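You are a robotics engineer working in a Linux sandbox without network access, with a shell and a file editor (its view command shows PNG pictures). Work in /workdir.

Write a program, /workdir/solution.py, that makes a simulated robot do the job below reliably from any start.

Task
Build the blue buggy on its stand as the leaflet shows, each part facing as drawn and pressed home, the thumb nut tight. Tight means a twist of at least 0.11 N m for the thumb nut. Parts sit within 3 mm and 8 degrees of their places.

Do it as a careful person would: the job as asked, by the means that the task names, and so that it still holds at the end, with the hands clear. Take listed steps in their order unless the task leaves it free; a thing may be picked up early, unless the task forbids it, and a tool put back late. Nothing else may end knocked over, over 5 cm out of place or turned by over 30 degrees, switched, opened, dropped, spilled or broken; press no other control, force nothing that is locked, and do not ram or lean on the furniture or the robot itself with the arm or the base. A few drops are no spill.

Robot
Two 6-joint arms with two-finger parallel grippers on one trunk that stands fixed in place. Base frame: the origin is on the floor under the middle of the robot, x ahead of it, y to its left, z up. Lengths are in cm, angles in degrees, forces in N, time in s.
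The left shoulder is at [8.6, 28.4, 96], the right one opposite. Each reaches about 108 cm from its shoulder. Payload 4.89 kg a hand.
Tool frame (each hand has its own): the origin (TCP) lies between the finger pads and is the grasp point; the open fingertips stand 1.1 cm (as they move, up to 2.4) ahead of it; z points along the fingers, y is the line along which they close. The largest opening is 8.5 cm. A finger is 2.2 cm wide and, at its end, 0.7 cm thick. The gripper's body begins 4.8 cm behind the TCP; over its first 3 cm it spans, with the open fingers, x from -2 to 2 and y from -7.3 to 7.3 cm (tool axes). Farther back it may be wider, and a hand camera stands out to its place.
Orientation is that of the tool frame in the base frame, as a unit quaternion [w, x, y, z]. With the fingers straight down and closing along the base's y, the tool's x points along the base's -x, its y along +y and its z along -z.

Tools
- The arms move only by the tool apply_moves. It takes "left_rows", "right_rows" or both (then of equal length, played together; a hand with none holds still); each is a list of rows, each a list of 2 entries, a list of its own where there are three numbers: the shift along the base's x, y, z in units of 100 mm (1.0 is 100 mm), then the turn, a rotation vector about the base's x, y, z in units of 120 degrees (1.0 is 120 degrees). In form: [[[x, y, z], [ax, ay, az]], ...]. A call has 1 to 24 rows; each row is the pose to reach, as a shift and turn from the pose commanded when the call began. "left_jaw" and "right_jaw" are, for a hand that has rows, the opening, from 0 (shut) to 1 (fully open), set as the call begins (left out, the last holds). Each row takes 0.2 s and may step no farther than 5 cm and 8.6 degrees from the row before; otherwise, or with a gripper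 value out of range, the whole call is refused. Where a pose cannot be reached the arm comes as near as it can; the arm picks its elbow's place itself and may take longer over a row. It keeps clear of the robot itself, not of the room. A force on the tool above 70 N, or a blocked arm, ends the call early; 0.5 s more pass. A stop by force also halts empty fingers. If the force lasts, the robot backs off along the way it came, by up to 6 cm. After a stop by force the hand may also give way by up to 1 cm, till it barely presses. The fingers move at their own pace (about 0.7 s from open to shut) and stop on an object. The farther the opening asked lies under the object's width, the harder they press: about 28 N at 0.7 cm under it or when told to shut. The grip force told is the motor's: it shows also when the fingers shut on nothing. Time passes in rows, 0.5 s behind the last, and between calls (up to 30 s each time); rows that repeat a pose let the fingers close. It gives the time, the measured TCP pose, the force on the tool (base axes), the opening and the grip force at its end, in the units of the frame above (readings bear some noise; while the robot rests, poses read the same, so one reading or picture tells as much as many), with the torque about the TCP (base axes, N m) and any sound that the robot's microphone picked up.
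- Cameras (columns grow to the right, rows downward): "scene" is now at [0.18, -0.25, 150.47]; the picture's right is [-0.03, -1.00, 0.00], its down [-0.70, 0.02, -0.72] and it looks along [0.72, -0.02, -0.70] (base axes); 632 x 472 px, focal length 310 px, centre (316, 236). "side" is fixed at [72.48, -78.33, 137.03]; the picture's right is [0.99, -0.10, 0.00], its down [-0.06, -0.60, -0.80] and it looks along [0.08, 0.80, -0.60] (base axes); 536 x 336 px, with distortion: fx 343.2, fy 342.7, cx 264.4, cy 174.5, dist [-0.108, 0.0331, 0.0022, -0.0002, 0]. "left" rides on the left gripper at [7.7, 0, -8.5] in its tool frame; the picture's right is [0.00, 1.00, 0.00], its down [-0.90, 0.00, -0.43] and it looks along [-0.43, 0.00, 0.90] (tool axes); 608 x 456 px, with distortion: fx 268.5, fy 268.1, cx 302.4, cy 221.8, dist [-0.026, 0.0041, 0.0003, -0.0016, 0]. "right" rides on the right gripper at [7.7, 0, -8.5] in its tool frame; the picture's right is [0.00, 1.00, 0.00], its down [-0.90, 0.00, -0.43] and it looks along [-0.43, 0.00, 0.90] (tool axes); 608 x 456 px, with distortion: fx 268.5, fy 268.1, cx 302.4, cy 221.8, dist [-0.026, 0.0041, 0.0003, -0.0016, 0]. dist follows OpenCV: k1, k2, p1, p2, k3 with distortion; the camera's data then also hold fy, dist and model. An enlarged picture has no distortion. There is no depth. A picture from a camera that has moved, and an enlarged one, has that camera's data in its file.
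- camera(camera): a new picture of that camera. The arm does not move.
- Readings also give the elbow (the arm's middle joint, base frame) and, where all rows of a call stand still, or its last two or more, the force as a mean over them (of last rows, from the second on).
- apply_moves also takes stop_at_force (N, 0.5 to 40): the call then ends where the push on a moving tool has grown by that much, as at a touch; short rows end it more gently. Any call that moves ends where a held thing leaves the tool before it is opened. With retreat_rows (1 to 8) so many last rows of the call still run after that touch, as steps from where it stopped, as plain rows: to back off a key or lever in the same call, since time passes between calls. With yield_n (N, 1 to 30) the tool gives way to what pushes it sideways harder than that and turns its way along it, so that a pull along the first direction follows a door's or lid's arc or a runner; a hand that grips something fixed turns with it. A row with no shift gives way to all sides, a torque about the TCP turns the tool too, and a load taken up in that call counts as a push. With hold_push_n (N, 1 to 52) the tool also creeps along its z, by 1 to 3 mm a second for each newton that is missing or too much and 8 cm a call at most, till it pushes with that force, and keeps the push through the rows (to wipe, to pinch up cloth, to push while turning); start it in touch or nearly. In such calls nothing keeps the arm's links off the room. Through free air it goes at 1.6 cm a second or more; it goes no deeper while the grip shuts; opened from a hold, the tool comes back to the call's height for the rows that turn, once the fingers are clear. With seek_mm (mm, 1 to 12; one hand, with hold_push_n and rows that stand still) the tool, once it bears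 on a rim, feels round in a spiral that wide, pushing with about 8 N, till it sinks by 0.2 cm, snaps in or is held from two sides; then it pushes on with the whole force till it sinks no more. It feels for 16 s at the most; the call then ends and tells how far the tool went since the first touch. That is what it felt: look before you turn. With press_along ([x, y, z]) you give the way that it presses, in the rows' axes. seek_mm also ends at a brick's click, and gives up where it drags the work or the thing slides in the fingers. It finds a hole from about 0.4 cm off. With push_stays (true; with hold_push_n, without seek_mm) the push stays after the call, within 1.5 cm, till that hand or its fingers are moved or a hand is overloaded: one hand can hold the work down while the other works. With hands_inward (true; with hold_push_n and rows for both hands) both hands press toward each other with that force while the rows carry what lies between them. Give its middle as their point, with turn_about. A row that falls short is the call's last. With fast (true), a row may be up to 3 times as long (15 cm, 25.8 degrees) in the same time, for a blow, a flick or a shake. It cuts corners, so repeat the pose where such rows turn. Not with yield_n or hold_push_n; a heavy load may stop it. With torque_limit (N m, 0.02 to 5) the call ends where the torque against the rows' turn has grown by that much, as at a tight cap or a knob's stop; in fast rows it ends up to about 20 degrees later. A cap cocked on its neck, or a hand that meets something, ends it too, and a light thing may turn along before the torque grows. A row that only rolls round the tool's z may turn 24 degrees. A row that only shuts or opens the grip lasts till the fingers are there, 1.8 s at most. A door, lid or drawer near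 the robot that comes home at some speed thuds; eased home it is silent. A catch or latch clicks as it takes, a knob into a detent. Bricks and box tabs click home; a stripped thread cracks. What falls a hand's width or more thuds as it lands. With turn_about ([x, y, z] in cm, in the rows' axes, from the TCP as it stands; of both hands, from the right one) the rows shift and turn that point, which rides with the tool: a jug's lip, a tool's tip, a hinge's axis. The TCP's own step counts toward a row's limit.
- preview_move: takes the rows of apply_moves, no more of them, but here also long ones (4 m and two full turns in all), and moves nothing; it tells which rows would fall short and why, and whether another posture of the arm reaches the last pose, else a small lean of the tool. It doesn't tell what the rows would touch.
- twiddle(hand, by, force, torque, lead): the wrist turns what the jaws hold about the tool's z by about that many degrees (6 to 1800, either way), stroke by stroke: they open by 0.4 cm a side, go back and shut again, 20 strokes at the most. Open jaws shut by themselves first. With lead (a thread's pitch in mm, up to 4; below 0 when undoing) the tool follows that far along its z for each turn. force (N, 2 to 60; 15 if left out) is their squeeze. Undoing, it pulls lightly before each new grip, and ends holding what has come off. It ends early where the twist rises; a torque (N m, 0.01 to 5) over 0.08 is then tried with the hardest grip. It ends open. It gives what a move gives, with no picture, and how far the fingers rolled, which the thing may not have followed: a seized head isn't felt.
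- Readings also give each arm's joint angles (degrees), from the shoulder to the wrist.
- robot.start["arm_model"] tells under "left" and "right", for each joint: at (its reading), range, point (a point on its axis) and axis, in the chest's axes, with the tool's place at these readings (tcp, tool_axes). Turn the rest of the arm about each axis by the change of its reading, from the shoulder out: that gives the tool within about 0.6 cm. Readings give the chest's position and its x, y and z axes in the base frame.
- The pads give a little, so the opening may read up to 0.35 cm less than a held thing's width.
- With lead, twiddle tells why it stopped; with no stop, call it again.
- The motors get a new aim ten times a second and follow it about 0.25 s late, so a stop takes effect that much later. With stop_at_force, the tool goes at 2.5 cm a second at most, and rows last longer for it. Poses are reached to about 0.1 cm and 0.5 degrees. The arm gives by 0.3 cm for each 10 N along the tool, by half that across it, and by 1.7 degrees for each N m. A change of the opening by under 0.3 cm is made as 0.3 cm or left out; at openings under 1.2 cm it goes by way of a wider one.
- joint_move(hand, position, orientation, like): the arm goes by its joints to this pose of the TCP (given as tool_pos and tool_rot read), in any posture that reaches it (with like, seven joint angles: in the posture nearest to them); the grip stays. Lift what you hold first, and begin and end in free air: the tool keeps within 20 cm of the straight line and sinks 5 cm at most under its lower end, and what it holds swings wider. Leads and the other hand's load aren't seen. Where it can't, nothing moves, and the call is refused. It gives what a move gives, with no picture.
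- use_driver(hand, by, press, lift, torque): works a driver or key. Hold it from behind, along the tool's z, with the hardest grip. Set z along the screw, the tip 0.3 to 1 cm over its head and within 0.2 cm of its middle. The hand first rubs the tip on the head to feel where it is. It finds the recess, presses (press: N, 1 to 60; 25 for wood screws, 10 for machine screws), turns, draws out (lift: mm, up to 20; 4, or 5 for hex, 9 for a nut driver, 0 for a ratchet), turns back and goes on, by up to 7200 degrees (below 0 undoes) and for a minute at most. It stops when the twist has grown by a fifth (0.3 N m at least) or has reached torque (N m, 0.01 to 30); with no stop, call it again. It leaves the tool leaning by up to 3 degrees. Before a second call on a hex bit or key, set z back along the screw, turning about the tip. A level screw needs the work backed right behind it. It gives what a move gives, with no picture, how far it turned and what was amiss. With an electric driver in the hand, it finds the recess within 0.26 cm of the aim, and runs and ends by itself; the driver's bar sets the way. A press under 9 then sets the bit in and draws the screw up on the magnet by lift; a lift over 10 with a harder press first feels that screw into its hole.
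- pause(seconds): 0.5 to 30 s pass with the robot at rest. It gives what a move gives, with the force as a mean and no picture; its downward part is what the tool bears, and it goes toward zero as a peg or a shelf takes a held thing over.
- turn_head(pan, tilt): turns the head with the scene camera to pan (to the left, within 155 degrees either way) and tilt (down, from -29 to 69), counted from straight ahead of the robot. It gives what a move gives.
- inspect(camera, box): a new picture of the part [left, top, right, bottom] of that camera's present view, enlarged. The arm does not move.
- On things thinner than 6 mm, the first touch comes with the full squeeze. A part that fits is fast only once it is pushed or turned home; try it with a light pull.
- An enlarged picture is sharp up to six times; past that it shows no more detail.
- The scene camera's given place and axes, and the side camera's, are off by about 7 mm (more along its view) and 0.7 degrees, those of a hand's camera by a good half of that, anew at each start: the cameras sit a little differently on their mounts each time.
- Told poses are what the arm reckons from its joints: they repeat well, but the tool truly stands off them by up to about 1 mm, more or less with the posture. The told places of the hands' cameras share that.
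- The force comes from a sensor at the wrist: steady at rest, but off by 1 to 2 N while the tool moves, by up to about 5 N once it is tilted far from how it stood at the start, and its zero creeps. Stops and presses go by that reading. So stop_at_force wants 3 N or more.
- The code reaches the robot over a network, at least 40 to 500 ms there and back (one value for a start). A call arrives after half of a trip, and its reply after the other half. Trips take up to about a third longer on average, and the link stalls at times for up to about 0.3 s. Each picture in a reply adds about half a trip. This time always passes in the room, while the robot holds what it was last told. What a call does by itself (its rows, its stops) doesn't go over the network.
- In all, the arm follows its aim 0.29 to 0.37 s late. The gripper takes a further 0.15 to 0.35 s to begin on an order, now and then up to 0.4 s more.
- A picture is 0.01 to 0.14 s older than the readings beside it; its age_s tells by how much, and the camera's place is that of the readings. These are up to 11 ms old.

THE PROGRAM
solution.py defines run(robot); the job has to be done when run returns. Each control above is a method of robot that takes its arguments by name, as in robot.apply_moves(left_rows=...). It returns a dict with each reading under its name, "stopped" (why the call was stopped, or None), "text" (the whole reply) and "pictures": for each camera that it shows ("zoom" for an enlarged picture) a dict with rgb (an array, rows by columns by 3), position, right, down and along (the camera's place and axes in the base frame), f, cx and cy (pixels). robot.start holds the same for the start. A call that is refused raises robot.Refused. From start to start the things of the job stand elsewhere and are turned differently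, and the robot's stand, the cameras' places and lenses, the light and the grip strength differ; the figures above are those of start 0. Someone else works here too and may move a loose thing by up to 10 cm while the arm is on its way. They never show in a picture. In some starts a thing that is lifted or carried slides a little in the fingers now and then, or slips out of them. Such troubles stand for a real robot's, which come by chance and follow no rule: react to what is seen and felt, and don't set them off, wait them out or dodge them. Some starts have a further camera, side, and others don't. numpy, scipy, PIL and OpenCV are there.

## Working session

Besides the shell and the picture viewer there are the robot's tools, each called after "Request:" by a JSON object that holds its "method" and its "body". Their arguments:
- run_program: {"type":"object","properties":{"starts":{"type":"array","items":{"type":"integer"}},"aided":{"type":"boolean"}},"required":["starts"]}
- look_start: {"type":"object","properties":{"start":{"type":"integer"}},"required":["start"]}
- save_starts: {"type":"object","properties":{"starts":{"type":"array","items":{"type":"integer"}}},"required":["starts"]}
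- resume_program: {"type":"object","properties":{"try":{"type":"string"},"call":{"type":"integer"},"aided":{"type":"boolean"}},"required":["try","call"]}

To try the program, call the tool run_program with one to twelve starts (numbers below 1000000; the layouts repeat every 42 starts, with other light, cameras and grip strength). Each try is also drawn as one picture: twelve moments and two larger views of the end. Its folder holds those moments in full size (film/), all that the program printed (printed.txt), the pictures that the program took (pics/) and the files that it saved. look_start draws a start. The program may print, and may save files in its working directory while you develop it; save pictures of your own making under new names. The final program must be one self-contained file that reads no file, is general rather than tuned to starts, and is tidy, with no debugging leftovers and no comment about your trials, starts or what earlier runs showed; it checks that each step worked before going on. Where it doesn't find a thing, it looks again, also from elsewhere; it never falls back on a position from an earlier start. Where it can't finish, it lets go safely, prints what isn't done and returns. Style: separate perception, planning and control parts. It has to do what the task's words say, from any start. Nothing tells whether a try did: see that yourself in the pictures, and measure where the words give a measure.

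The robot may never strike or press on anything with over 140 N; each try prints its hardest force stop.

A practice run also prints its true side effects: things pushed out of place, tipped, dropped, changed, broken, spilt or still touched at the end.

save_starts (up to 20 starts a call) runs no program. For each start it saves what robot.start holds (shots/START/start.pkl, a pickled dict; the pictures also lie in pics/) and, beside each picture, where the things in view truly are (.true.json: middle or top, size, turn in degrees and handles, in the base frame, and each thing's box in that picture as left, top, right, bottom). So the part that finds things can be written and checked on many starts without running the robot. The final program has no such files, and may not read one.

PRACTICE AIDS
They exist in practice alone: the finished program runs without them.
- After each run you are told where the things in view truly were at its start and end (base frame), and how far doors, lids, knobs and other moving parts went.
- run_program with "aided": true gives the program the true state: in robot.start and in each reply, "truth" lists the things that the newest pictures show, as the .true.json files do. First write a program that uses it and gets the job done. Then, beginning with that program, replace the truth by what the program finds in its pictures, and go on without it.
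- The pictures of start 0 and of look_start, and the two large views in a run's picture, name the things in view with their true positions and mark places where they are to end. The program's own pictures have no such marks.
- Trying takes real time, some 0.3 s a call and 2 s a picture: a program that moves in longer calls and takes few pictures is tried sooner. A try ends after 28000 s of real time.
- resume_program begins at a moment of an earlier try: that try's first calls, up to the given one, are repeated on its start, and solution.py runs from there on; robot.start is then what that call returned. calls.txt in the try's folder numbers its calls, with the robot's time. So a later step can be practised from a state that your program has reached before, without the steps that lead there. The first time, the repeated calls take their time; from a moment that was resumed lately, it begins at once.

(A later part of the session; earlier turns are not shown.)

Request:
{"method": "run_program", "body": {"starts": [215,230,232,234,237,252,254,257,261,263,266,268]}}

```text
start 215: the program ran to its end; ended at 1738 s after 838 calls; force stops 0; side effects: none; picture: runs/028_start215/film.png
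truly, at the start (base frame, cm): gear motor middle [90.7, 24.5, 75.7], turned 167.0 degrees; gear motor middle [90.9, -25.9, 75.7], turned 2.0 degrees; motor clamp middle [75.5, 24.2, 75.8], turned -98.0 degrees; buggy wheel middle [89.4, 14.2, 77.4], turned -3.0 degrees; head lamp middle [93.8, 18.6, 75.3], turned -36.0 degrees; buggy wheel middle [91.0, -15.5, 77.4], turned 4.0 degrees; head lamp middle [80.9, -15.6, 75.3], turned 19.0 degrees; thumb nut middle [87.7, -19.5, 75.3], turned -98.0 degrees; orange battery pack middle [78.9, -9.1, 75.4], turned -167.0 degrees; kit controller middle [83.0, 24.8, 76.2], turned -98.0 degrees; driver shield middle [77.3, -32.8, 75.1], turned -53.0 degrees; distance sensor middle [82.5, 15.6, 75.5], turned 87.0 degrees; plug-in receiver middle [86.7, -33.8, 74.7], turned 105.0 degrees; chassis parts card middle [83.1, 19.6, 75.1], turned -98.0 degrees; buggy chassis middle [83.3, 0.0, 79.8], turned -90.0 degrees; power parts card middle [84.0, -20.0, 74.8], turned -90.0 degrees
truly, at the end (base frame, cm): gear motor middle [86.2, 4.3, 79.8], turned 101.0 degrees; gear motor middle [86.3, -4.4, 79.8], turned 80.0 degrees; motor clamp middle [87.2, -0.1, 81.3], turned 90.0 degrees; buggy wheel middle [88.3, 6.1, 79.8], turned -180.0 degrees; head lamp middle [74.8, 3.7, 80.3], turned -90.0 degrees; buggy wheel middle [88.4, -6.3, 79.8], turned 180.0 degrees; head lamp middle [74.8, -3.9, 80.3], turned -90.0 degrees; thumb nut middle [87.2, -0.1, 82.5], turned -117.0 degrees; orange battery pack middle [91.6, -0.1, 80.1], turned -90.0 degrees; kit controller middle [79.6, 0.0, 80.0], turned -90.0 degrees; driver shield middle [79.6, -0.1, 81.0], turned -90.0 degrees; distance sensor middle [74.4, -0.1, 80.4], turned -90.0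 degrees; plug-in receiver middle [83.8, 0.0, 80.4], turned -90.0 degrees
[115] right motor: it has slipped out of the fingers
[155] left motor: it has slipped out of the fingers
[194] motor clamp: it has slipped out of the fingers
[279] right wheel: it has slipped out of the fingers
[380] controller: it has slipped out of the fingers
[422] driver shield: it has slipped out of the fingers
[468] battery pack: it has slipped out of the fingers
[511] receiver: it has slipped out of the fingers
[531] receiver: it doesn't show where it was
[630] distance sensor: it has slipped out of the fingers
[697] right lamp: it has slipped out of the fingers
[735] left lamp: it doesn't show where it was
[838] The buggy is built.
calls 838 pictures 230 real 2841

start 230: the program ran to its end; ended at 2192 s after 930 calls; force stops 0; side effects: none; picture: runs/028_start230/film.png
truly, at the start (base frame, cm): gear motor middle [86.3, 19.8, 75.7], turned 177.0 degrees; gear motor middle [85.9, -30.9, 75.7], turned 2.0 degrees; motor clamp middle [71.3, 16.9, 75.8], turned -88.0 degrees; buggy wheel middle [86.8, 9.5, 77.4], turned 7.0 degrees; head lamp middle [66.7, 4.8, 74.7], turned -72.0 degrees; buggy wheel middle [86.0, -20.5, 77.4], turned 4.0 degrees; head lamp middle [77.9, -13.7, 74.7], turned 155.0 degrees; thumb nut middle [67.8, -24.0, 75.3], turned 138.0 degrees; orange battery pack middle [68.3, -17.6, 75.5], turned 85.0 degrees; kit controller middle [78.6, 18.8, 76.2], turned -88.0 degrees; driver shield middle [77.5, -37.7, 75.1], turned -117.0 degrees; distance sensor middle [78.5, 9.2, 76.6], turned -88.0 degrees; plug-in receiver middle [67.0, -37.5, 74.7], turned -130.0 degrees; power parts card middle [79.0, -25.0, 74.8], turned -90.0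 degrees; buggy chassis middle [78.3, -5.0, 79.8], turned -90.0 degrees; build stand middle [79.0, -5.0, 76.5], turned -90.0 degrees
truly, at the end (base frame, cm): gear motor middle [81.3, -0.8, 79.8], turned 122.0 degrees; gear motor middle [81.3, -9.5, 79.8], turned 57.0 degrees; motor clamp middle [82.3, -5.1, 81.3], turned -90.0 degrees; buggy wheel middle [83.4, 1.1, 79.8], turned 0.0 degrees; head lamp middle [69.8, -1.3, 80.3], turned -90.0 degrees; buggy wheel middle [83.4, -11.3, 79.8], turned 0.0 degrees; head lamp middle [69.8, -8.9, 80.3], turned -90.0 degrees; thumb nut middle [82.3, -5.1, 82.4], turned 139.0 degrees; orange battery pack middle [86.7, -5.1, 80.1], turned -90.0 degrees; kit controller middle [74.7, -5.0, 80.0], turned -90.0 degrees; driver shield middle [74.7, -5.1, 81.0], turned -90.0 degrees; distance sensor middle [69.4, -5.1, 80.4], turned -89.0 degrees; plug-in receiver middle [78.9, -5.1, 80.4], turned -90.0 degrees
[152] right motor: it has slipped out of the fingers
[252] motor clamp: it has slipped out of the fingers
[263] motor clamp: the fingers can't get at it
[274] motor clamp: the fingers can't get at it
[341] right lamp: it has slipped out of the fingers
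[395] left wheel: it has slipped out of the fingers
[466] controller: it has slipped out of the fingers
[510] driver shield: it has slipped out of the fingers
[556] battery pack: it has slipped out of the fingers
[621] receiver: it has slipped out of the fingers
[703] distance sensor: it doesn't show where it was
[718] distance sensor: it has slipped out of the fingers
[930] The buggy is built.
calls 930 pictures 249 real 3318

start 232: the program ran to its end; ended at 1635 s after 754 calls; force stops 0; side effects: none; picture: runs/028_start232/film.png
truly, at the start (base frame, cm): gear motor middle [90.9, 20.9, 75.7], turned 174.0 degrees; gear motor middle [90.9, -30.9, 75.7], turned 2.0 degrees; motor clamp middle [75.8, 18.5, 75.8], turned -90.0 degrees; buggy wheel middle [91.0, 10.5, 77.4], turned 5.0 degrees; head lamp middle [96.8, 20.1, 74.7], turned 89.0 degrees; buggy wheel middle [91.0, -20.5, 77.4], turned 4.0 degrees; head lamp middle [71.5, -16.7, 74.8], turned 153.0 degrees; thumb nut middle [84.9, -22.9, 75.3], turned -40.0 degrees; orange battery pack middle [90.8, -16.1, 75.5], turned 12.0 degrees; kit controller middle [83.2, 20.1, 76.2], turned -90.0 degrees; driver shield middle [83.2, -30.2, 76.1], turned -90.0 degrees; distance sensor middle [87.9, 4.2, 74.7], turned 11.0 degrees; plug-in receiver middle [97.1, -37.3, 74.7], turned 140.0 degrees
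truly, at the end (base frame, cm): gear motor middle [86.4, -0.7, 79.8], turned 100.0 degrees; gear motor middle [86.3, -9.4, 79.8], turned 80.0 degrees; motor clamp middle [87.3, -5.0, 81.3], turned -90.0 degrees; buggy wheel middle [88.5, 1.1, 79.8], turned 180.0 degrees; head lamp middle [74.9, -1.2, 80.3], turned -90.0 degrees; buggy wheel middle [88.4, -11.3, 79.8], turned 0.0 degrees; head lamp middle [74.8, -8.8, 80.3], turned -90.0 degrees; thumb nut middle [87.3, -5.0, 82.5], turned 114.0 degrees; orange battery pack middle [91.7, -5.1, 80.1], turned -91.0 degrees; kit controller middle [79.7, -4.9, 80.0], turned -90.0 degrees; driver shield middle [79.7, -5.0, 81.0], turned -91.0 degrees; distance sensor middle [74.4, -5.0, 80.4], turned -90.0 degrees; plug-in receiver middle [83.9, -5.0, 80.4], turned -90.0 degrees
[111] right motor: it has slipped out of the fingers
[177] motor clamp: it has slipped out of the fingers
[217] thumb nut: it has slipped out of the fingers
[320] controller: it has slipped out of the fingers
[363] driver shield: it has slipped out of the fingers
[454] receiver: it has slipped out of the fingers
[549] distance sensor: it has slipped out of the fingers
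[644] left lamp: it has slipped out of the fingers
[754] The buggy is built.
calls 754 pictures 202 real 2595

start 234: the program ran to its end; ended at 2041 s after 981 calls; force stops 0; side effects: kit sonar on the floor; picture: runs/028_start234/film.png
truly, at the start (base frame, cm): gear motor middle [87.1, 26.4, 75.7], turned 172.0 degrees; gear motor middle [85.9, -25.9, 75.7], turned 4.0 degrees; motor clamp middle [72.0, 24.7, 75.8], turned -93.0 degrees; buggy wheel middle [86.8, 16.1, 77.4], turned 2.0 degrees; head lamp middle [71.9, 10.2, 74.7], turned 142.0 degrees; buggy wheel middle [86.0, -15.5, 77.4], turned 4.0 degrees; head lamp middle [86.4, -21.1, 75.3], turned 123.0 degrees; thumb nut middle [73.9, -13.0, 75.3], turned -62.0 degrees; orange battery pack middle [66.5, -14.7, 75.4], turned 128.0 degrees; kit controller middle [79.4, 26.0, 76.2], turned -93.0 degrees; driver shield middle [77.5, -31.1, 75.3], turned -2.0 degrees; distance sensor middle [76.4, 18.1, 75.4], turned 68.0 degrees; plug-in receiver middle [72.8, -23.5, 75.3], turned 16.0 degrees; chassis parts card middle [80.0, 20.9, 75.1], turned -93.0 degrees; buggy chassis middle [78.3, 0.0, 79.8], turned -90.0 degrees; power parts card middle [79.0, -20.0, 74.8], turned -90.0 degrees
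truly, at the end (base frame, cm): gear motor middle [81.4, 4.3, 79.8], turned 100.0 degrees; gear motor middle [81.4, -4.5, 79.8], turned 80.0 degrees; motor clamp middle [82.3, -0.1, 81.3], turned -90.0 degrees; buggy wheel middle [83.5, 6.1, 79.8], turned -180.0 degrees; head lamp middle [69.9, 3.7, 80.3], turned -90.0 degrees; buggy wheel middle [83.5, -6.3, 79.8], turned 0.0 degrees; head lamp middle [69.9, -3.9, 80.3], turned -90.0 degrees; thumb nut middle [82.3, -0.1, 82.5], turned 36.0 degrees; orange battery pack middle [86.7, -0.1, 80.1], turned -90.0 degrees; kit controller middle [74.7, 0.0, 80.0], turned -90.0 degrees; driver shield middle [74.7, -0.1, 81.0], turned -90.0 degrees; distance sensor middle [71.2, 26.0, 0.7], turned -172.0 degrees; plug-in receiver middle [78.9, -0.1, 80.4], turned -89.0 degrees
[139] left motor: it has slipped out of the fingers
[179] motor clamp: it has slipped out of the fingers
[246] right wheel: it has slipped out of the fingers
[318] left wheel: it has slipped out of the fingers
[379] controller: it has slipped out of the fingers
[422] driver shield: it has slipped out of the fingers
[583] distance sensor: it doesn't show where it was
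[601] distance sensor: it has slipped out of the fingers
[603] distance sensor: the left arm fell short (None)
[678] distance sensor: the distance sensor isn't to be found
[687] distance sensor: the fingers can't get at it
[770] distance sensor: the distance sensor isn't to be found
[841] distance sensor: the distance sensor isn't to be found
[841] GAVE UP the distance sensor couldn't be put on
[854] right lamp: it has slipped out of the fingers
[900] left lamp: it has slipped out of the fingers
[981] Not done: distance sensor.
calls 981 pictures 298 real 3666

start 237: the program ran to its end; ended at 1941 s after 869 calls; force stops 0; side effects: none; picture: runs/028_start237/film.png
truly, at the start (base frame, cm): gear motor middle [83.0, 24.6, 75.7], turned 178.0 degrees; gear motor middle [85.8, -26.0, 75.7], turned 3.0 degrees; motor clamp middle [68.0, 21.5, 75.8], turned -87.0 degrees; buggy wheel middle [83.5, 14.2, 77.4], turned 7.0 degrees; head lamp middle [65.9, 9.2, 75.3], turned -167.0 degrees; buggy wheel middle [86.0, -15.6, 77.4], turned 4.0 degrees; head lamp middle [70.2, -20.6, 75.3], turned -84.0 degrees; thumb nut middle [74.4, -18.1, 75.3], turned 174.0 degrees; orange battery pack middle [78.5, -15.2, 76.0], turned -91.0 degrees; kit controller middle [75.3, 23.5, 76.2], turned -87.0 degrees; driver shield middle [95.5, -25.3, 75.1], turned 138.0 degrees; distance sensor middle [75.3, 11.7, 75.7], turned 7.0 degrees; plug-in receiver middle [72.0, -28.7, 75.3], turned 44.0 degrees; power parts card middle [79.0, -20.0, 74.8], turned -91.0 degrees; chassis parts card middle [76.4, 18.4, 75.1], turned -87.0 degrees; buggy chassis middle [78.3, 0.0, 79.8], turned -90.0 degrees
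truly, at the end (base frame, cm): gear motor middle [81.3, 4.4, 79.8], turned 99.0 degrees; gear motor middle [81.2, -4.4, 79.8], turned 79.0 degrees; motor clamp middle [82.3, 0.0, 81.3], turned -91.0 degrees; buggy wheel middle [83.5, 6.2, 79.8], turned 179.0 degrees; head lamp middle [69.8, 3.9, 80.3], turned -90.0 degrees; buggy wheel middle [83.3, -6.3, 79.8], turned -1.0 degrees; head lamp middle [69.7, -3.7, 80.3], turned -91.0 degrees; thumb nut middle [82.2, 0.0, 82.5], turned 0.0 degrees; orange battery pack middle [86.6, -0.1, 80.1], turned -90.0 degrees; kit controller middle [74.6, 0.2, 80.0], turned -91.0 degrees; driver shield middle [74.6, 0.1, 81.0], turned -92.0 degrees; distance sensor middle [69.4, 0.1, 80.4], turned -89.0 degrees; plug-in receiver middle [78.8, 0.0, 80.4], turned -91.0 degrees
[172] motor clamp: it has slipped out of the fingers
[237] thumb nut: it has slipped out of the fingers
[346] left wheel: it has slipped out of the fingers
[417] controller: it has slipped out of the fingers
[453] driver shield: it doesn't show where it was
[479] driver shield: it has slipped out of the fingers
[554] receiver: it has slipped out of the fingers
[646] distance sensor: it has slipped out of the fingers
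[703] right lamp: it has slipped out of the fingers
[796] left lamp: it has shifted in the fingers
[869] The buggy is built.
calls 869 pictures 234 real 3111

start 252: the program ran to its end; ended at 2131 s after 906 calls; force stops 0; side effects: kit shield on the floor; picture: runs/028_start252/film.png
truly, at the start (base frame, cm): gear motor middle [85.5, 25.8, 75.7], turned 174.0 degrees; gear motor middle [85.9, -25.9, 75.7], turned 2.0 degrees; motor clamp middle [70.4, 23.7, 75.8], turned -91.0 degrees; buggy wheel middle [85.4, 15.4, 77.4], turned 4.0 degrees; head lamp middle [69.9, 30.9, 74.9], turned -2.0 degrees; buggy wheel middle [86.0, -15.5, 77.4], turned 4.0 degrees; head lamp middle [68.2, -11.3, 75.3], turned -56.0 degrees; thumb nut middle [67.7, -16.4, 75.3], turned 20.0 degrees; orange battery pack middle [74.7, -13.5, 75.5], turned 152.0 degrees; kit controller middle [77.8, 25.2, 76.2], turned -91.0 degrees; driver shield middle [67.4, -35.1, 75.1], turned 78.0 degrees; distance sensor middle [79.5, 10.7, 75.3], turned -103.0 degrees; plug-in receiver middle [80.2, -30.4, 75.2], turned 0.0 degrees; chassis parts card middle [78.5, 20.0, 75.1], turned -91.0 degrees; power parts card middle [79.0, -20.0, 74.8], turned -90.0 degrees; buggy chassis middle [78.3, 0.0, 79.8], turned -90.0 degrees
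truly, at the end (base frame, cm): gear motor middle [81.4, 4.4, 79.8], turned 100.0 degrees; gear motor middle [81.3, -4.3, 79.8], turned 80.0 degrees; motor clamp middle [82.3, 0.0, 81.3], turned -90.0 degrees; buggy wheel middle [83.4, 6.3, 79.8], turned -180.0 degrees; head lamp middle [69.9, 3.8, 80.3], turned -90.0 degrees; buggy wheel middle [83.4, -6.2, 79.8], turned 0.0 degrees; head lamp middle [69.9, -3.8, 80.3], turned -90.0 degrees; thumb nut middle [82.3, 0.0, 82.5], turned -162.0 degrees; orange battery pack middle [86.7, 0.0, 80.1], turned -90.0 degrees; kit controller middle [74.7, 0.1, 80.0], turned -90.0 degrees; driver shield middle [72.7, -29.1, 1.0], turned -34.0 degrees; distance sensor middle [69.5, 0.1, 80.4], turned -88.0 degrees; plug-in receiver middle [78.9, 0.1, 80.4], turned -90.0 degrees
[121] right motor: it has slipped out of the fingers
[197] motor clamp: it has slipped out of the fingers
[208] motor clamp: the fingers can't get at it
[218] motor clamp: the fingers met something on their way down
[228] motor clamp: the fingers met something on their way down
[239] motor clamp: the fingers met something on their way down
[249] motor clamp: the fingers met something on their way down
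[260] motor clamp: the fingers met something on their way down
[360] left wheel: it has slipped out of the fingers
[421] controller: it has slipped out of the fingers
[465] driver shield: it has slipped out of the fingers
[496] driver shield: the driver shield isn't to be found
[516] driver shield: the driver shield isn't to be found
[536] driver shield: the driver shield isn't to be found
[536] GAVE UP the driver shield couldn't be put on
[548] battery pack: it has slipped out of the fingers
[700] distance sensor: it has slipped out of the fingers
[770] right lamp: it has slipped out of the fingers
[906] Not done: driver shield.
calls 906 pictures 255 real 3189

start 254: the program ran to its end; ended at 1739 s after 795 calls; force stops 0; side effects: kit lamp0 on the floor; picture: runs/028_start254/film.png
truly, at the start (base frame, cm): gear motor middle [89.2, 30.3, 75.7], turned 176.0 degrees; gear motor middle [90.9, -20.9, 75.7], turned 5.0 degrees; motor clamp middle [74.2, 27.6, 75.8], turned -89.0 degrees; buggy wheel middle [89.6, 19.9, 77.4], turned 6.0 degrees; head lamp middle [77.9, 17.3, 75.3], turned 92.0 degrees; buggy wheel middle [91.0, -10.5, 77.4], turned 4.0 degrees; head lamp middle [83.5, -8.0, 75.3], turned 33.0 degrees; thumb nut middle [79.4, -9.4, 75.3], turned 101.0 degrees; orange battery pack middle [96.7, -15.5, 75.4], turned -139.0 degrees; kit controller middle [81.6, 29.3, 76.2], turned -89.0 degrees; driver shield middle [82.7, -31.0, 75.1], turned 18.0 degrees; distance sensor middle [87.6, 23.6, 75.3], turned 165.0 degrees; plug-in receiver middle [75.1, -31.4, 74.7], turned 126.0 degrees; chassis parts card middle [82.5, 24.2, 75.1], turned -89.0 degrees; power parts card middle [84.0, -15.0, 74.8], turned -90.0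 degrees
truly, at the end (base frame, cm): gear motor middle [86.3, 9.4, 79.8], turned 100.0 degrees; gear motor middle [86.3, 0.6, 79.8], turned 80.0 degrees; motor clamp middle [87.3, 5.0, 81.3], turned -90.0 degrees; buggy wheel middle [88.4, 11.2, 79.8], turned -180.0 degrees; head lamp middle [75.4, 25.2, 0.7], turned 21.0 degrees; buggy wheel middle [88.5, -1.2, 79.8], turned 0.0 degrees; head lamp middle [74.9, 1.1, 80.3], turned -90.0 degrees; thumb nut middle [87.3, 5.0, 82.5], turned 104.0 degrees; orange battery pack middle [91.7, 5.0, 80.1], turned -90.0 degrees; kit controller middle [79.7, 5.1, 80.0], turned -90.0 degrees; driver shield middle [79.7, 5.0, 81.0], turned -90.0 degrees; distance sensor middle [74.5, 4.9, 80.4], turned -90.0 degrees; plug-in receiver middle [83.9, 5.0, 80.4], turned -91.0 degrees
[136] left motor: it has slipped out of the fingers
[179] motor clamp: it has slipped out of the fingers
[307] controller: it has slipped out of the fingers
[343] driver shield: it doesn't show where it was
[369] driver shield: it has slipped out of the fingers
[558] distance sensor: it has slipped out of the fingers
[624] left lamp: it has slipped out of the fingers
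[673] left lamp: the left lamp isn't to be found
[720] left lamp: the left lamp isn't to be found
[759] left lamp: the left lamp isn't to be found
[759] GAVE UP the left lamp couldn't be put on
[795] Not done: left lamp.
calls 795 pictures 245 real 2740

start 257: the program ran to its end; ended at 1782 s after 847 calls; force stops 0; side effects: none; picture: runs/028_start257/film.png
truly, at the start (base frame, cm): gear motor middle [90.7, 24.5, 75.7], turned 167.0 degrees; gear motor middle [90.9, -25.9, 75.7], turned 2.0 degrees; motor clamp middle [75.5, 24.2, 75.8], turned -98.0 degrees; buggy wheel middle [89.4, 14.2, 77.4], turned -3.0 degrees; head lamp middle [93.8, 18.6, 75.3], turned -36.0 degrees; buggy wheel middle [91.0, -15.5, 77.4], turned 4.0 degrees; head lamp middle [80.9, -15.6, 75.3], turned 19.0 degrees; thumb nut middle [87.7, -19.5, 75.3], turned -98.0 degrees; orange battery pack middle [78.9, -9.1, 75.4], turned -167.0 degrees; kit controller middle [83.0, 24.8, 76.2], turned -98.0 degrees; driver shield middle [77.3, -32.8, 75.1], turned -53.0 degrees; distance sensor middle [82.5, 15.6, 75.5], turned 87.0 degrees; plug-in receiver middle [86.7, -33.8, 74.7], turned 105.0 degrees; power parts card middle [84.0, -20.0, 74.8], turned -90.0 degrees; chassis parts card middle [83.1, 19.6, 75.1], turned -98.0 degrees
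truly, at the end (base frame, cm): gear motor middle [86.3, 4.3, 79.8], turned -93.0 degrees; gear motor middle [86.2, -4.4, 79.8], turned 81.0 degrees; motor clamp middle [87.2, -0.1, 81.3], turned -91.0 degrees; buggy wheel middle [88.4, 6.1, 79.8], turned 179.0 degrees; head lamp middle [74.8, 3.9, 80.3], turned -90.0 degrees; buggy wheel middle [88.3, -6.3, 79.8], turned 0.0 degrees; head lamp middle [74.7, -3.7, 80.3], turned -91.0 degrees; thumb nut middle [87.2, 0.0, 82.4], turned -22.0 degrees; orange battery pack middle [91.6, -0.1, 80.1], turned -91.0 degrees; kit controller middle [79.6, 0.1, 80.0], turned -91.0 degrees; driver shield middle [79.6, 0.0, 81.0], turned -92.0 degrees; distance sensor middle [74.4, 0.1, 80.4], turned -90.0 degrees; plug-in receiver middle [83.8, 0.0, 80.4], turned -90.0 degrees
[115] right motor: it has slipped out of the fingers
[155] left motor: it has slipped out of the fingers
[193] motor clamp: it has slipped out of the fingers
[348] controller: it has slipped out of the fingers
[391] driver shield: it has slipped out of the fingers
[449] battery pack: it has slipped out of the fingers
[451] battery pack: the right arm fell short (None)
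[513] receiver: it has slipped out of the fingers
[644] distance sensor: it has slipped out of the fingers
[655] distance sensor: the fingers met something on their way down
[667] distance sensor: the fingers met something on their way down
[679] distance sensor: the fingers met something on their way down
[847] The buggy is built.
calls 847 pictures 227 real 2874

start 261: the program ran to its end; ended at 2308 s after 946 calls; force stops 0; side effects: none; picture: runs/028_start261/film.png
truly, at the start (base frame, cm): gear motor middle [88.0, 35.3, 75.7], turned 165.0 degrees; gear motor middle [85.9, -15.9, 75.7], turned 1.0 degrees; motor clamp middle [72.8, 35.5, 75.8], turned -100.0 degrees; buggy wheel middle [86.4, 25.0, 77.4], turned -5.0 degrees; head lamp middle [90.4, 39.9, 75.0], turned -53.0 degrees; buggy wheel middle [86.0, -5.5, 77.4], turned 4.0 degrees; head lamp middle [91.7, -9.8, 74.9], turned 14.0 degrees; thumb nut middle [72.1, -1.2, 75.3], turned 91.0 degrees; orange battery pack middle [80.8, -0.5, 75.5], turned 32.0 degrees; kit controller middle [80.3, 35.8, 76.2], turned -100.0 degrees; driver shield middle [89.4, -22.1, 75.3], turned 172.0 degrees; distance sensor middle [77.9, 28.6, 75.7], turned -176.0 degrees; plug-in receiver middle [69.0, -23.7, 74.7], turned -177.0 degrees; power parts card middle [79.0, -10.0, 74.8], turned -90.0 degrees; buggy chassis middle [78.3, 10.0, 79.8], turned -90.0 degrees; chassis parts card middle [80.2, 30.6, 75.1], turned -100.0 degrees
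truly, at the end (base frame, cm): gear motor middle [81.3, 14.3, 79.8], turned 128.0 degrees; gear motor middle [81.2, 5.6, 79.8], turned 51.0 degrees; motor clamp middle [82.2, 10.0, 81.3], turned -90.0 degrees; buggy wheel middle [83.4, 16.1, 79.8], turned -1.0 degrees; head lamp middle [69.8, 13.9, 80.3], turned -90.0 degrees; buggy wheel middle [83.3, 3.7, 79.8], turned 0.0 degrees; head lamp middle [69.7, 6.3, 80.3], turned -91.0 degrees; thumb nut middle [82.2, 10.0, 82.4], turned 81.0 degrees; orange battery pack middle [86.6, 9.9, 80.1], turned -91.0 degrees; kit controller middle [74.6, 10.1, 80.0], turned -90.0 degrees; driver shield middle [74.6, 10.0, 81.0], turned -91.0 degrees; distance sensor middle [69.4, 10.0, 80.4], turned -90.0 degrees; plug-in receiver middle [78.8, 10.0, 80.4], turned -90.0 degrees
[156] left motor: it has slipped out of the fingers
[251] motor clamp: it has slipped out of the fingers
[318] right wheel: it has slipped out of the fingers
[392] left wheel: it has slipped out of the fingers
[445] controller: it has slipped out of the fingers
[490] driver shield: it has slipped out of the fingers
[511] driver shield: the fingers can't get at it
[520] driver shield: the fingers can't get at it
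[591] battery pack: it has slipped out of the fingers
[661] receiver: it has slipped out of the fingers
[695] distance sensor: it doesn't show where it was
[710] distance sensor: it has slipped out of the fingers
[751] right lamp: it has shifted in the fingers
[771] right lamp: it has slipped out of the fingers
[844] left lamp: it has slipped out of the fingers
[946] The buggy is built.
calls 946 pictures 252 real 3558

start 263: the program ran to its end; ended at 1814 s after 790 calls; force stops 0; side effects: none; picture: runs/028_start263/film.png
truly, at the start (base frame, cm): gear motor middle [88.4, 31.3, 75.7], turned 169.0 degrees; gear motor middle [90.9, -20.9, 75.7], turned 2.0 degrees; motor clamp middle [73.1, 30.5, 75.8], turned -96.0 degrees; buggy wheel middle [87.4, 20.9, 77.4], turned -1.0 degrees; head lamp middle [73.7, 19.3, 75.3], turned 60.0 degrees; buggy wheel middle [91.0, -10.5, 77.4], turned 4.0 degrees; head lamp middle [73.9, -3.1, 74.7], turned 86.0 degrees; thumb nut middle [94.4, -14.4, 75.3], turned 96.0 degrees; orange battery pack middle [93.9, -4.6, 75.5], turned 168.0 degrees; kit controller middle [80.6, 31.3, 76.2], turned -96.0 degrees; driver shield middle [73.9, -26.4, 75.1], turned 82.0 degrees; distance sensor middle [87.7, 26.0, 75.3], turned -152.0 degrees; plug-in receiver middle [92.3, -27.0, 74.7], turned -171.0 degrees; power parts card middle [84.0, -15.0, 74.8], turned -90.0 degrees; buggy chassis middle [83.3, 5.0, 79.8], turned -90.0 degrees; chassis parts card middle [80.9, 26.1, 75.1], turned -96.0 degrees
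truly, at the end (base frame, cm): gear motor middle [86.3, 9.3, 79.8], turned 100.0 degrees; gear motor middle [86.3, 0.5, 79.8], turned 79.0 degrees; motor clamp middle [87.3, 4.9, 81.3], turned -90.0 degrees; buggy wheel middle [88.5, 11.1, 79.8], turned 0.0 degrees; head lamp middle [74.9, 8.8, 80.3], turned -90.0 degrees; buggy wheel middle [88.3, -1.3, 79.8], turned -1.0 degrees; head lamp middle [74.8, 1.2, 80.3], turned -90.0 degrees; thumb nut middle [87.3, 4.9, 82.5], turned -9.0 degrees; orange battery pack middle [91.7, 4.9, 80.1], turned -91.0 degrees; kit controller middle [79.7, 5.1, 80.0], turned -90.0 degrees; driver shield middle [79.7, 5.0, 81.0], turned -90.0 degrees; distance sensor middle [74.4, 5.0, 80.4], turned -90.0 degrees; plug-in receiver middle [83.9, 5.0, 80.4], turned -91.0 degrees
[131] left motor: it has slipped out of the fingers
[171] motor clamp: it has slipped out of the fingers
[226] thumb nut: it doesn't show where it was
[310] left wheel: it has slipped out of the fingers
[387] controller: it has slipped out of the fingers
[432] driver shield: it has slipped out of the fingers
[477] battery pack: it has slipped out of the fingers
[621] distance sensor: it has slipped out of the fingers
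[715] left lamp: it has slipped out of the fingers
[790] The buggy is built.
calls 790 pictures 212 real 2784

start 266: the program ran to its end; ended at 1902 s after 888 calls; force stops 0; side effects: none; picture: runs/028_start266/film.png
truly, at the start (base frame, cm): gear motor middle [87.0, 25.8, 75.7], turned 166.0 degrees; gear motor middle [87.3, -26.0, 75.7], turned 3.0 degrees; motor clamp middle [71.7, 25.7, 75.8], turned -99.0 degrees; buggy wheel middle [85.6, 15.5, 77.4], turned -4.0 degrees; head lamp middle [69.6, 10.8, 74.7], turned -14.0 degrees; buggy wheel middle [87.4, -15.6, 77.4], turned 4.0 degrees; head lamp middle [67.9, -12.7, 74.7], turned -75.0 degrees; thumb nut middle [90.4, -9.4, 74.8], turned 93.0 degrees; orange battery pack middle [73.3, -16.9, 75.5], turned -4.0 degrees; kit controller middle [79.3, 26.2, 76.2], turned -99.0 degrees; driver shield middle [68.7, -35.0, 75.1], turned 68.0 degrees; distance sensor middle [78.8, 12.0, 75.3], turned -75.0 degrees; plug-in receiver middle [84.7, -31.5, 75.0], turned -137.0 degrees; chassis parts card middle [79.3, 21.0, 75.1], turned -99.0 degrees; buggy chassis middle [78.3, 0.0, 79.8], turned -90.0 degrees; power parts card middle [80.4, -20.1, 74.8], turned -90.0 degrees
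truly, at the end (base frame, cm): gear motor middle [81.3, 4.3, 79.8], turned 100.0 degrees; gear motor middle [81.3, -4.5, 79.8], turned 80.0 degrees; motor clamp middle [82.3, -0.1, 81.3], turned 90.0 degrees; buggy wheel middle [83.4, 6.1, 79.8], turned 0.0 degrees; head lamp middle [69.8, 3.7, 80.3], turned -90.0 degrees; buggy wheel middle [83.4, -6.3, 79.8], turned -180.0 degrees; head lamp middle [69.8, -3.9, 80.3], turned -90.0 degrees; thumb nut middle [82.3, -0.1, 82.5], turned -99.0 degrees; orange battery pack middle [86.7, -0.1, 80.1], turned -90.0 degrees; kit controller middle [74.7, 0.0, 80.0], turned -90.0 degrees; driver shield middle [74.7, -0.1, 81.0], turned -90.0 degrees; distance sensor middle [69.4, -0.1, 80.4], turned -90.0 degrees; plug-in receiver middle [78.9, -0.1, 80.4], turned -91.0 degrees
[164] motor clamp: it has slipped out of the fingers
[175] motor clamp: the fingers can't get at it
[185] motor clamp: the fingers can't get at it
[197] motor clamp: the fingers can't get at it
[278] right wheel: it has slipped out of the fingers
[350] left wheel: it has slipped out of the fingers
[420] controller: it has slipped out of the fingers
[467] driver shield: it has slipped out of the fingers
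[509] battery pack: it has slipped out of the fingers
[575] receiver: it has slipped out of the fingers
[675] distance sensor: it doesn't show where it was
[692] distance sensor: it has slipped out of the fingers
[796] left lamp: it has slipped out of the fingers
[888] The buggy is built.
calls 888 pictures 240 real 3070

start 268: the program ran to its end; ended at 1959 s after 934 calls; force stops 0; side effects: none; picture: runs/028_start268/film.png
truly, at the start (base frame, cm): gear motor middle [86.3, 20.0, 75.7], turned 176.0 degrees; gear motor middle [84.7, -31.0, 75.7], turned 12.0 degrees; motor clamp middle [71.3, 17.5, 75.8], turned -89.0 degrees; buggy wheel middle [86.5, 9.6, 77.4], turned 5.0 degrees; head lamp middle [67.4, 5.3, 75.0], turned 172.0 degrees; buggy wheel middle [83.4, -20.6, 77.4], turned 12.0 degrees; head lamp middle [84.2, -16.9, 75.3], turned -77.0 degrees; thumb nut middle [70.3, -22.6, 75.3], turned -177.0 degrees; orange battery pack middle [87.1, -24.5, 75.5], turned -4.0 degrees; kit controller middle [78.6, 19.1, 76.2], turned -89.0 degrees; driver shield middle [96.1, -27.5, 75.1], turned -86.0 degrees; distance sensor middle [76.3, 5.5, 75.3], turned -174.0 degrees; plug-in receiver middle [80.9, -27.1, 75.3], turned -72.0 degrees; chassis parts card middle [79.5, 14.1, 75.1], turned -89.0 degrees; power parts card middle [77.1, -26.1, 74.8], turned -82.0 degrees; buggy chassis middle [78.3, -5.0, 79.8], turned -90.0 degrees
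truly, at the end (base frame, cm): gear motor middle [81.4, -0.7, 79.8], turned -92.0 degrees; gear motor middle [81.3, -9.4, 79.8], turned 82.0 degrees; motor clamp middle [82.3, -5.1, 81.3], turned -91.0 degrees; buggy wheel middle [83.5, 1.1, 79.8], turned 0.0 degrees; head lamp middle [69.8, -1.2, 80.3], turned -90.0 degrees; buggy wheel middle [83.4, -11.3, 79.8], turned 0.0 degrees; head lamp middle [69.8, -8.8, 80.3], turned -90.0 degrees; thumb nut middle [82.3, -5.1, 82.4], turned 4.0 degrees; orange battery pack middle [86.7, -5.1, 80.1], turned -90.0 degrees; kit controller middle [74.7, -4.9, 80.0], turned -90.0 degrees; driver shield middle [74.7, -5.0, 81.0], turned -91.0 degrees; distance sensor middle [69.4, -5.0, 80.4], turned -91.0 degrees; plug-in receiver middle [78.9, -5.0, 80.4], turned -90.0 degrees
[138] right motor: it has slipped out of the fingers
[188] left motor: it has slipped out of the fingers
[228] motor clamp: it has slipped out of the fingers
[239] motor clamp: the fingers can't get at it
[249] motor clamp: the fingers can't get at it
[270] motor clamp: the fingers can't get at it
[334] right wheel: it has slipped out of the fingers
[414] left wheel: it has slipped out of the fingers
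[496] controller: it has slipped out of the fingers
[551] driver shield: it has slipped out of the fingers
[645] receiver: it has slipped out of the fingers
[757] distance sensor: it has slipped out of the fingers
[795] right lamp: it doesn't show where it was
[934] The buggy is built.
calls 934 pictures 255 real 3348
```

```bash
cd /workdir; ls; ls src dev | head -100; wc -l src/*.py; ls runs | tail -15
```

```text
dev
pics
runs
shots
solution.py
src
start0
stats.py
v.png
v1.png
v2.png
v3.png
dev:
a1.py
build.py
c1.py
cal_009_start0.pkl
cal_010_start15.pkl
cal_010_start22.pkl
cal_010_start6.pkl
cal_010_start9.pkl
d1.py
d2.py
d3.py
d4.py
d5.py
d6.py
d7.py
d8.py
d9.py
d_right.npy
data.py
dims.py
drops.py
e1.py
e40.py
e41.py
e42.py
e43.py
e44.py
e_right.npy
ed.py
env.py
ev.sh
f1.py
f2.py
f3.py
fs.py
h1.py
ins.py
ins2.py
ins3.py
ins4.py
ins5.py
ins6.py
k0.py
k1.py
kin0.py
lg.sh
lib0.py
m1.py
m2.py
models0.py
p1.py
p2.py
p3.py
p4.py
p5.py
p6.py
p_battery.json
p_chassis.json
p_clamp.json
p_controller.json
p_lamp.json
p_lcard.json
p_motor.json
p_nut.json
p_rcard.json
p_receiver.json
p_sensor.json
p_shield.json
p_stand.json
p_wheel.json
paints0.py
pk.py
poses.pkl
r1.py
r10.py
r11.py
r12.py
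r13.py
r14.py
r15.py
r16.py
r17.py
r18.py
r19.py
r2.py
r20.py
r21.py
r22.py
r3.py
r30.py
r31.py
r32.py
r33.py
r34.py
r35.py
r36.py
r4.py
r5.py
r6.py
    18 src/00_head.py
   271 src/05_geometry.py
   418 src/10_kit.py
   205 src/20_views.py
   193 src/22_search.py
   325 src/24_world.py
   158 src/30_kinematics.py
   386 src/32_grasps.py
   104 src/34_routes.py
   241 src/40_control.py
   187 src/50_scout.py
   421 src/52_build.py
  2927 total
027_start226
027_start228
027_start229
028_start215
028_start230
028_start232
028_start234
028_start237
028_start252
028_start254
028_start257
028_start261
028_start263
028_start266
028_start268
```

```bash
cd /workdir; cat dev/ev.sh dev/lg.sh dev/x_drop.py; dev/ev.sh 028_start234 595 700 | cut -c1-200 | head -70
```

```text
#!/bin/bash
# ev.sh run from to [width]: only events
/workdir/dev/lg.sh $1 $2 $3 ${4:-190} | grep -E "FIT|PRINT|PICK|PLACE|STOP|heard|jaw: 0.0|==|seek|twiddle" | grep -v "None inspect"
#!/bin/bash
# lg.sh run from to : compact log between two call numbers
awk -v a=$2 -v b=$3 '/^#/{n=substr($1,2)+0} n>=a&&n<=b' /workdir/runs/$1/log.txt | sed -E "s/(left|right) joints allow a turn about the tool's z of: \[[^]]*\]( \| )?//; s/apply_moves //; s/'//g; s/_rows//; s/STOPPED (.{0,110}).*\| /STOP /; s/the force on the tool changed by as much as was asked.*/force/" | cut -c1-${4:-330}

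_carry0 = Carrier.carry
DROPPED, DROP_RNG = set(), []
def _carry_drop(self, hand, due=True):
    part = hand.load
    if not DROP_RNG: DROP_RNG.append(np.random.default_rng(int(abs(self.world.chassis.pose[:3, 3]).sum() * 1e5)))
    rng = DROP_RNG[0]
    if part not in DROPPED:
        DROPPED.add(part)
        if rng.random() < (1 if part.kind in (SHIELD, CONTROLLER, CLAMP, SENSOR) else 0.5):
            goal = shifted(hand.pose, rng.uniform(0, 0.55) * (self.world.goal(part) - part.pose)[:3, 3] * (1, 1, 0) + rng.uniform(2, 6) * Z)
            if tilt(goal) < 25 and rng.random() < 0.7:
                goal = shifted(goal @ pose(rot=turn(Y, rng.uniform(35, 55))), 2 * Z)
            try: self.arms.travel(hand, goal)
            except Setback as e:
                hand.check_load()
            hand._play([hand.aim] * 2, hand.gap + 1.5); hand._play([hand.aim], 0)
            hand.check_load()
    return _carry0(self, hand, due)
Carrier.carry = _carry_drop
   FIT find_in_hand sensor [596] e0.79 p0.80 n378 [76.25 18.22 78.82] up [ 1.   -0.    0.09] [-0.04 -0.06 -0.04 -0.01 -0.28 -0.02]
#600 1346.8 {left: 2, left_jaw: 0.7} -> [69.17, 18.05, 99.65] F[2.3, -1.1, -0.7] gap 5.97  heard: thud, thud
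#601 1348.6 {left: 1, left_jaw: 0.0} -> [69.17, 18.05, 99.65] F[2.3, -0.8, -0.9] gap 0.0  
PRINT distance sensor: it has slipped out of the fingers
#602 1349.6 {left: 1, left_jaw: 0.0} -> [69.17, 18.05, 99.65] F[2.5, -1.0, -0.6] gap 0.0  
== locate distance sensor
PRINT distance sensor: the left arm fell short (None)
== locate distance sensor
   FIT find_near sensor [605, 608] e0.33 p0.01 n794 [68.07 16.6  76.11] up [-0.4   0.52  0.76] [  -0.39   -1.37    1.22  -44.98 -150.14   42.39]
   FIT find_near sensor [618, 620] e0.20 p0.59 n791 [100.18 -38.31  76.5 ] up [ 0.22 -0.97  0.08] [ -0.14  -0.16   0.87 -51.11  34.48  27.98]
   FIT find_near sensor [618, 620, 623] e0.14 p0.51 n1192 [100.12 -38.24  76.55] up [ 0.22 -0.97  0.09] [-0.04  0.04  0.06  0.64 -0.37 -2.61]
   FIT find_near sensor [625, 628] e0.45 p0.31 n622 [73.5  -0.41 82.81] up [ 0.14 -0.68  0.72] [  2.39   0.11   1.7   33.72  34.02 -32.31]
   FIT find_near sensor [625, 628, 631] e0.46 p0.28 n678 [74.46  0.73 81.82] up [ 0.1  -0.99 -0.12] [  0.74   0.59  -1.36 -16.93  54.19 -68.74]
   FIT find_near sensor [643, 646] e0.49 p0.31 n580 [74.43  0.85 81.5 ] up [ 0.73  0.32 -0.6 ] [  0.29  -2.08   1.08   9.83 -28.59  80.27]
   FIT find_near sensor [643, 646, 648] e0.56 p0.14 n368 [75.29 -0.03 80.37] up [ 0.7   0.71 -0.09] [  0.15  -0.55  -0.92  -6.55  41.   -88.59]
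   FIT find_near sensor [650, 653] e0.34 p0.49 n122 [79.78  4.9  77.03] up [ 0.97  0.12 -0.22] [  1.44   1.95  -4.55 110.93   4.42 134.99]
   FIT find_near sensor [650, 653, 655] e0.45 p0.32 n325 [79.28  3.83 79.34] up [-0.24  0.59 -0.77] [ -0.17  -1.23   1.52 -85.68 -30.09 -28.57]
   FIT find_near sensor [666, 668] e0.20 p0.53 n800 [ 99.08 -43.63  76.4 ] up [-0.4   0.9   0.18] [ -0.2    0.88   0.62 -65.82 -25.92 -22.24]
   FIT find_near sensor [670, 673] e0.15 p0.52 n768 [ 97.28 -45.91  76.84] up [-0.64  0.76  0.1 ] [  1.65  -0.34   0.79 -74.45  73.02  97.72]
   FIT find_near sensor [675, 678] e0.43 p0.31 n544 [74.57 -1.14 82.11] up [ 0.26  0.95 -0.2 ] [  0.71   1.14   2.03 148.8   10.36 -46.29]
PRINT distance sensor: the distance sensor isnt to be found
== locate distance sensor
   FIT find_near sensor [684, 687] e0.56 p0.18 n508 [73.2  -0.18 80.97] up [-0.44  0.52 -0.73] [  0.85  -0.74  -0.47 -98.35 -49.18 138.63]
   PICK distance sensor None
PRINT distance sensor: the fingers cant get at it
== locate distance sensor
   FIT find_near sensor [689, 692] e0.48 p0.25 n670 [74.72  0.84 81.94] up [ 0.28  0.3  -0.91] [  1.86   0.22   1.22 -51.75  10.17 100.39]
```

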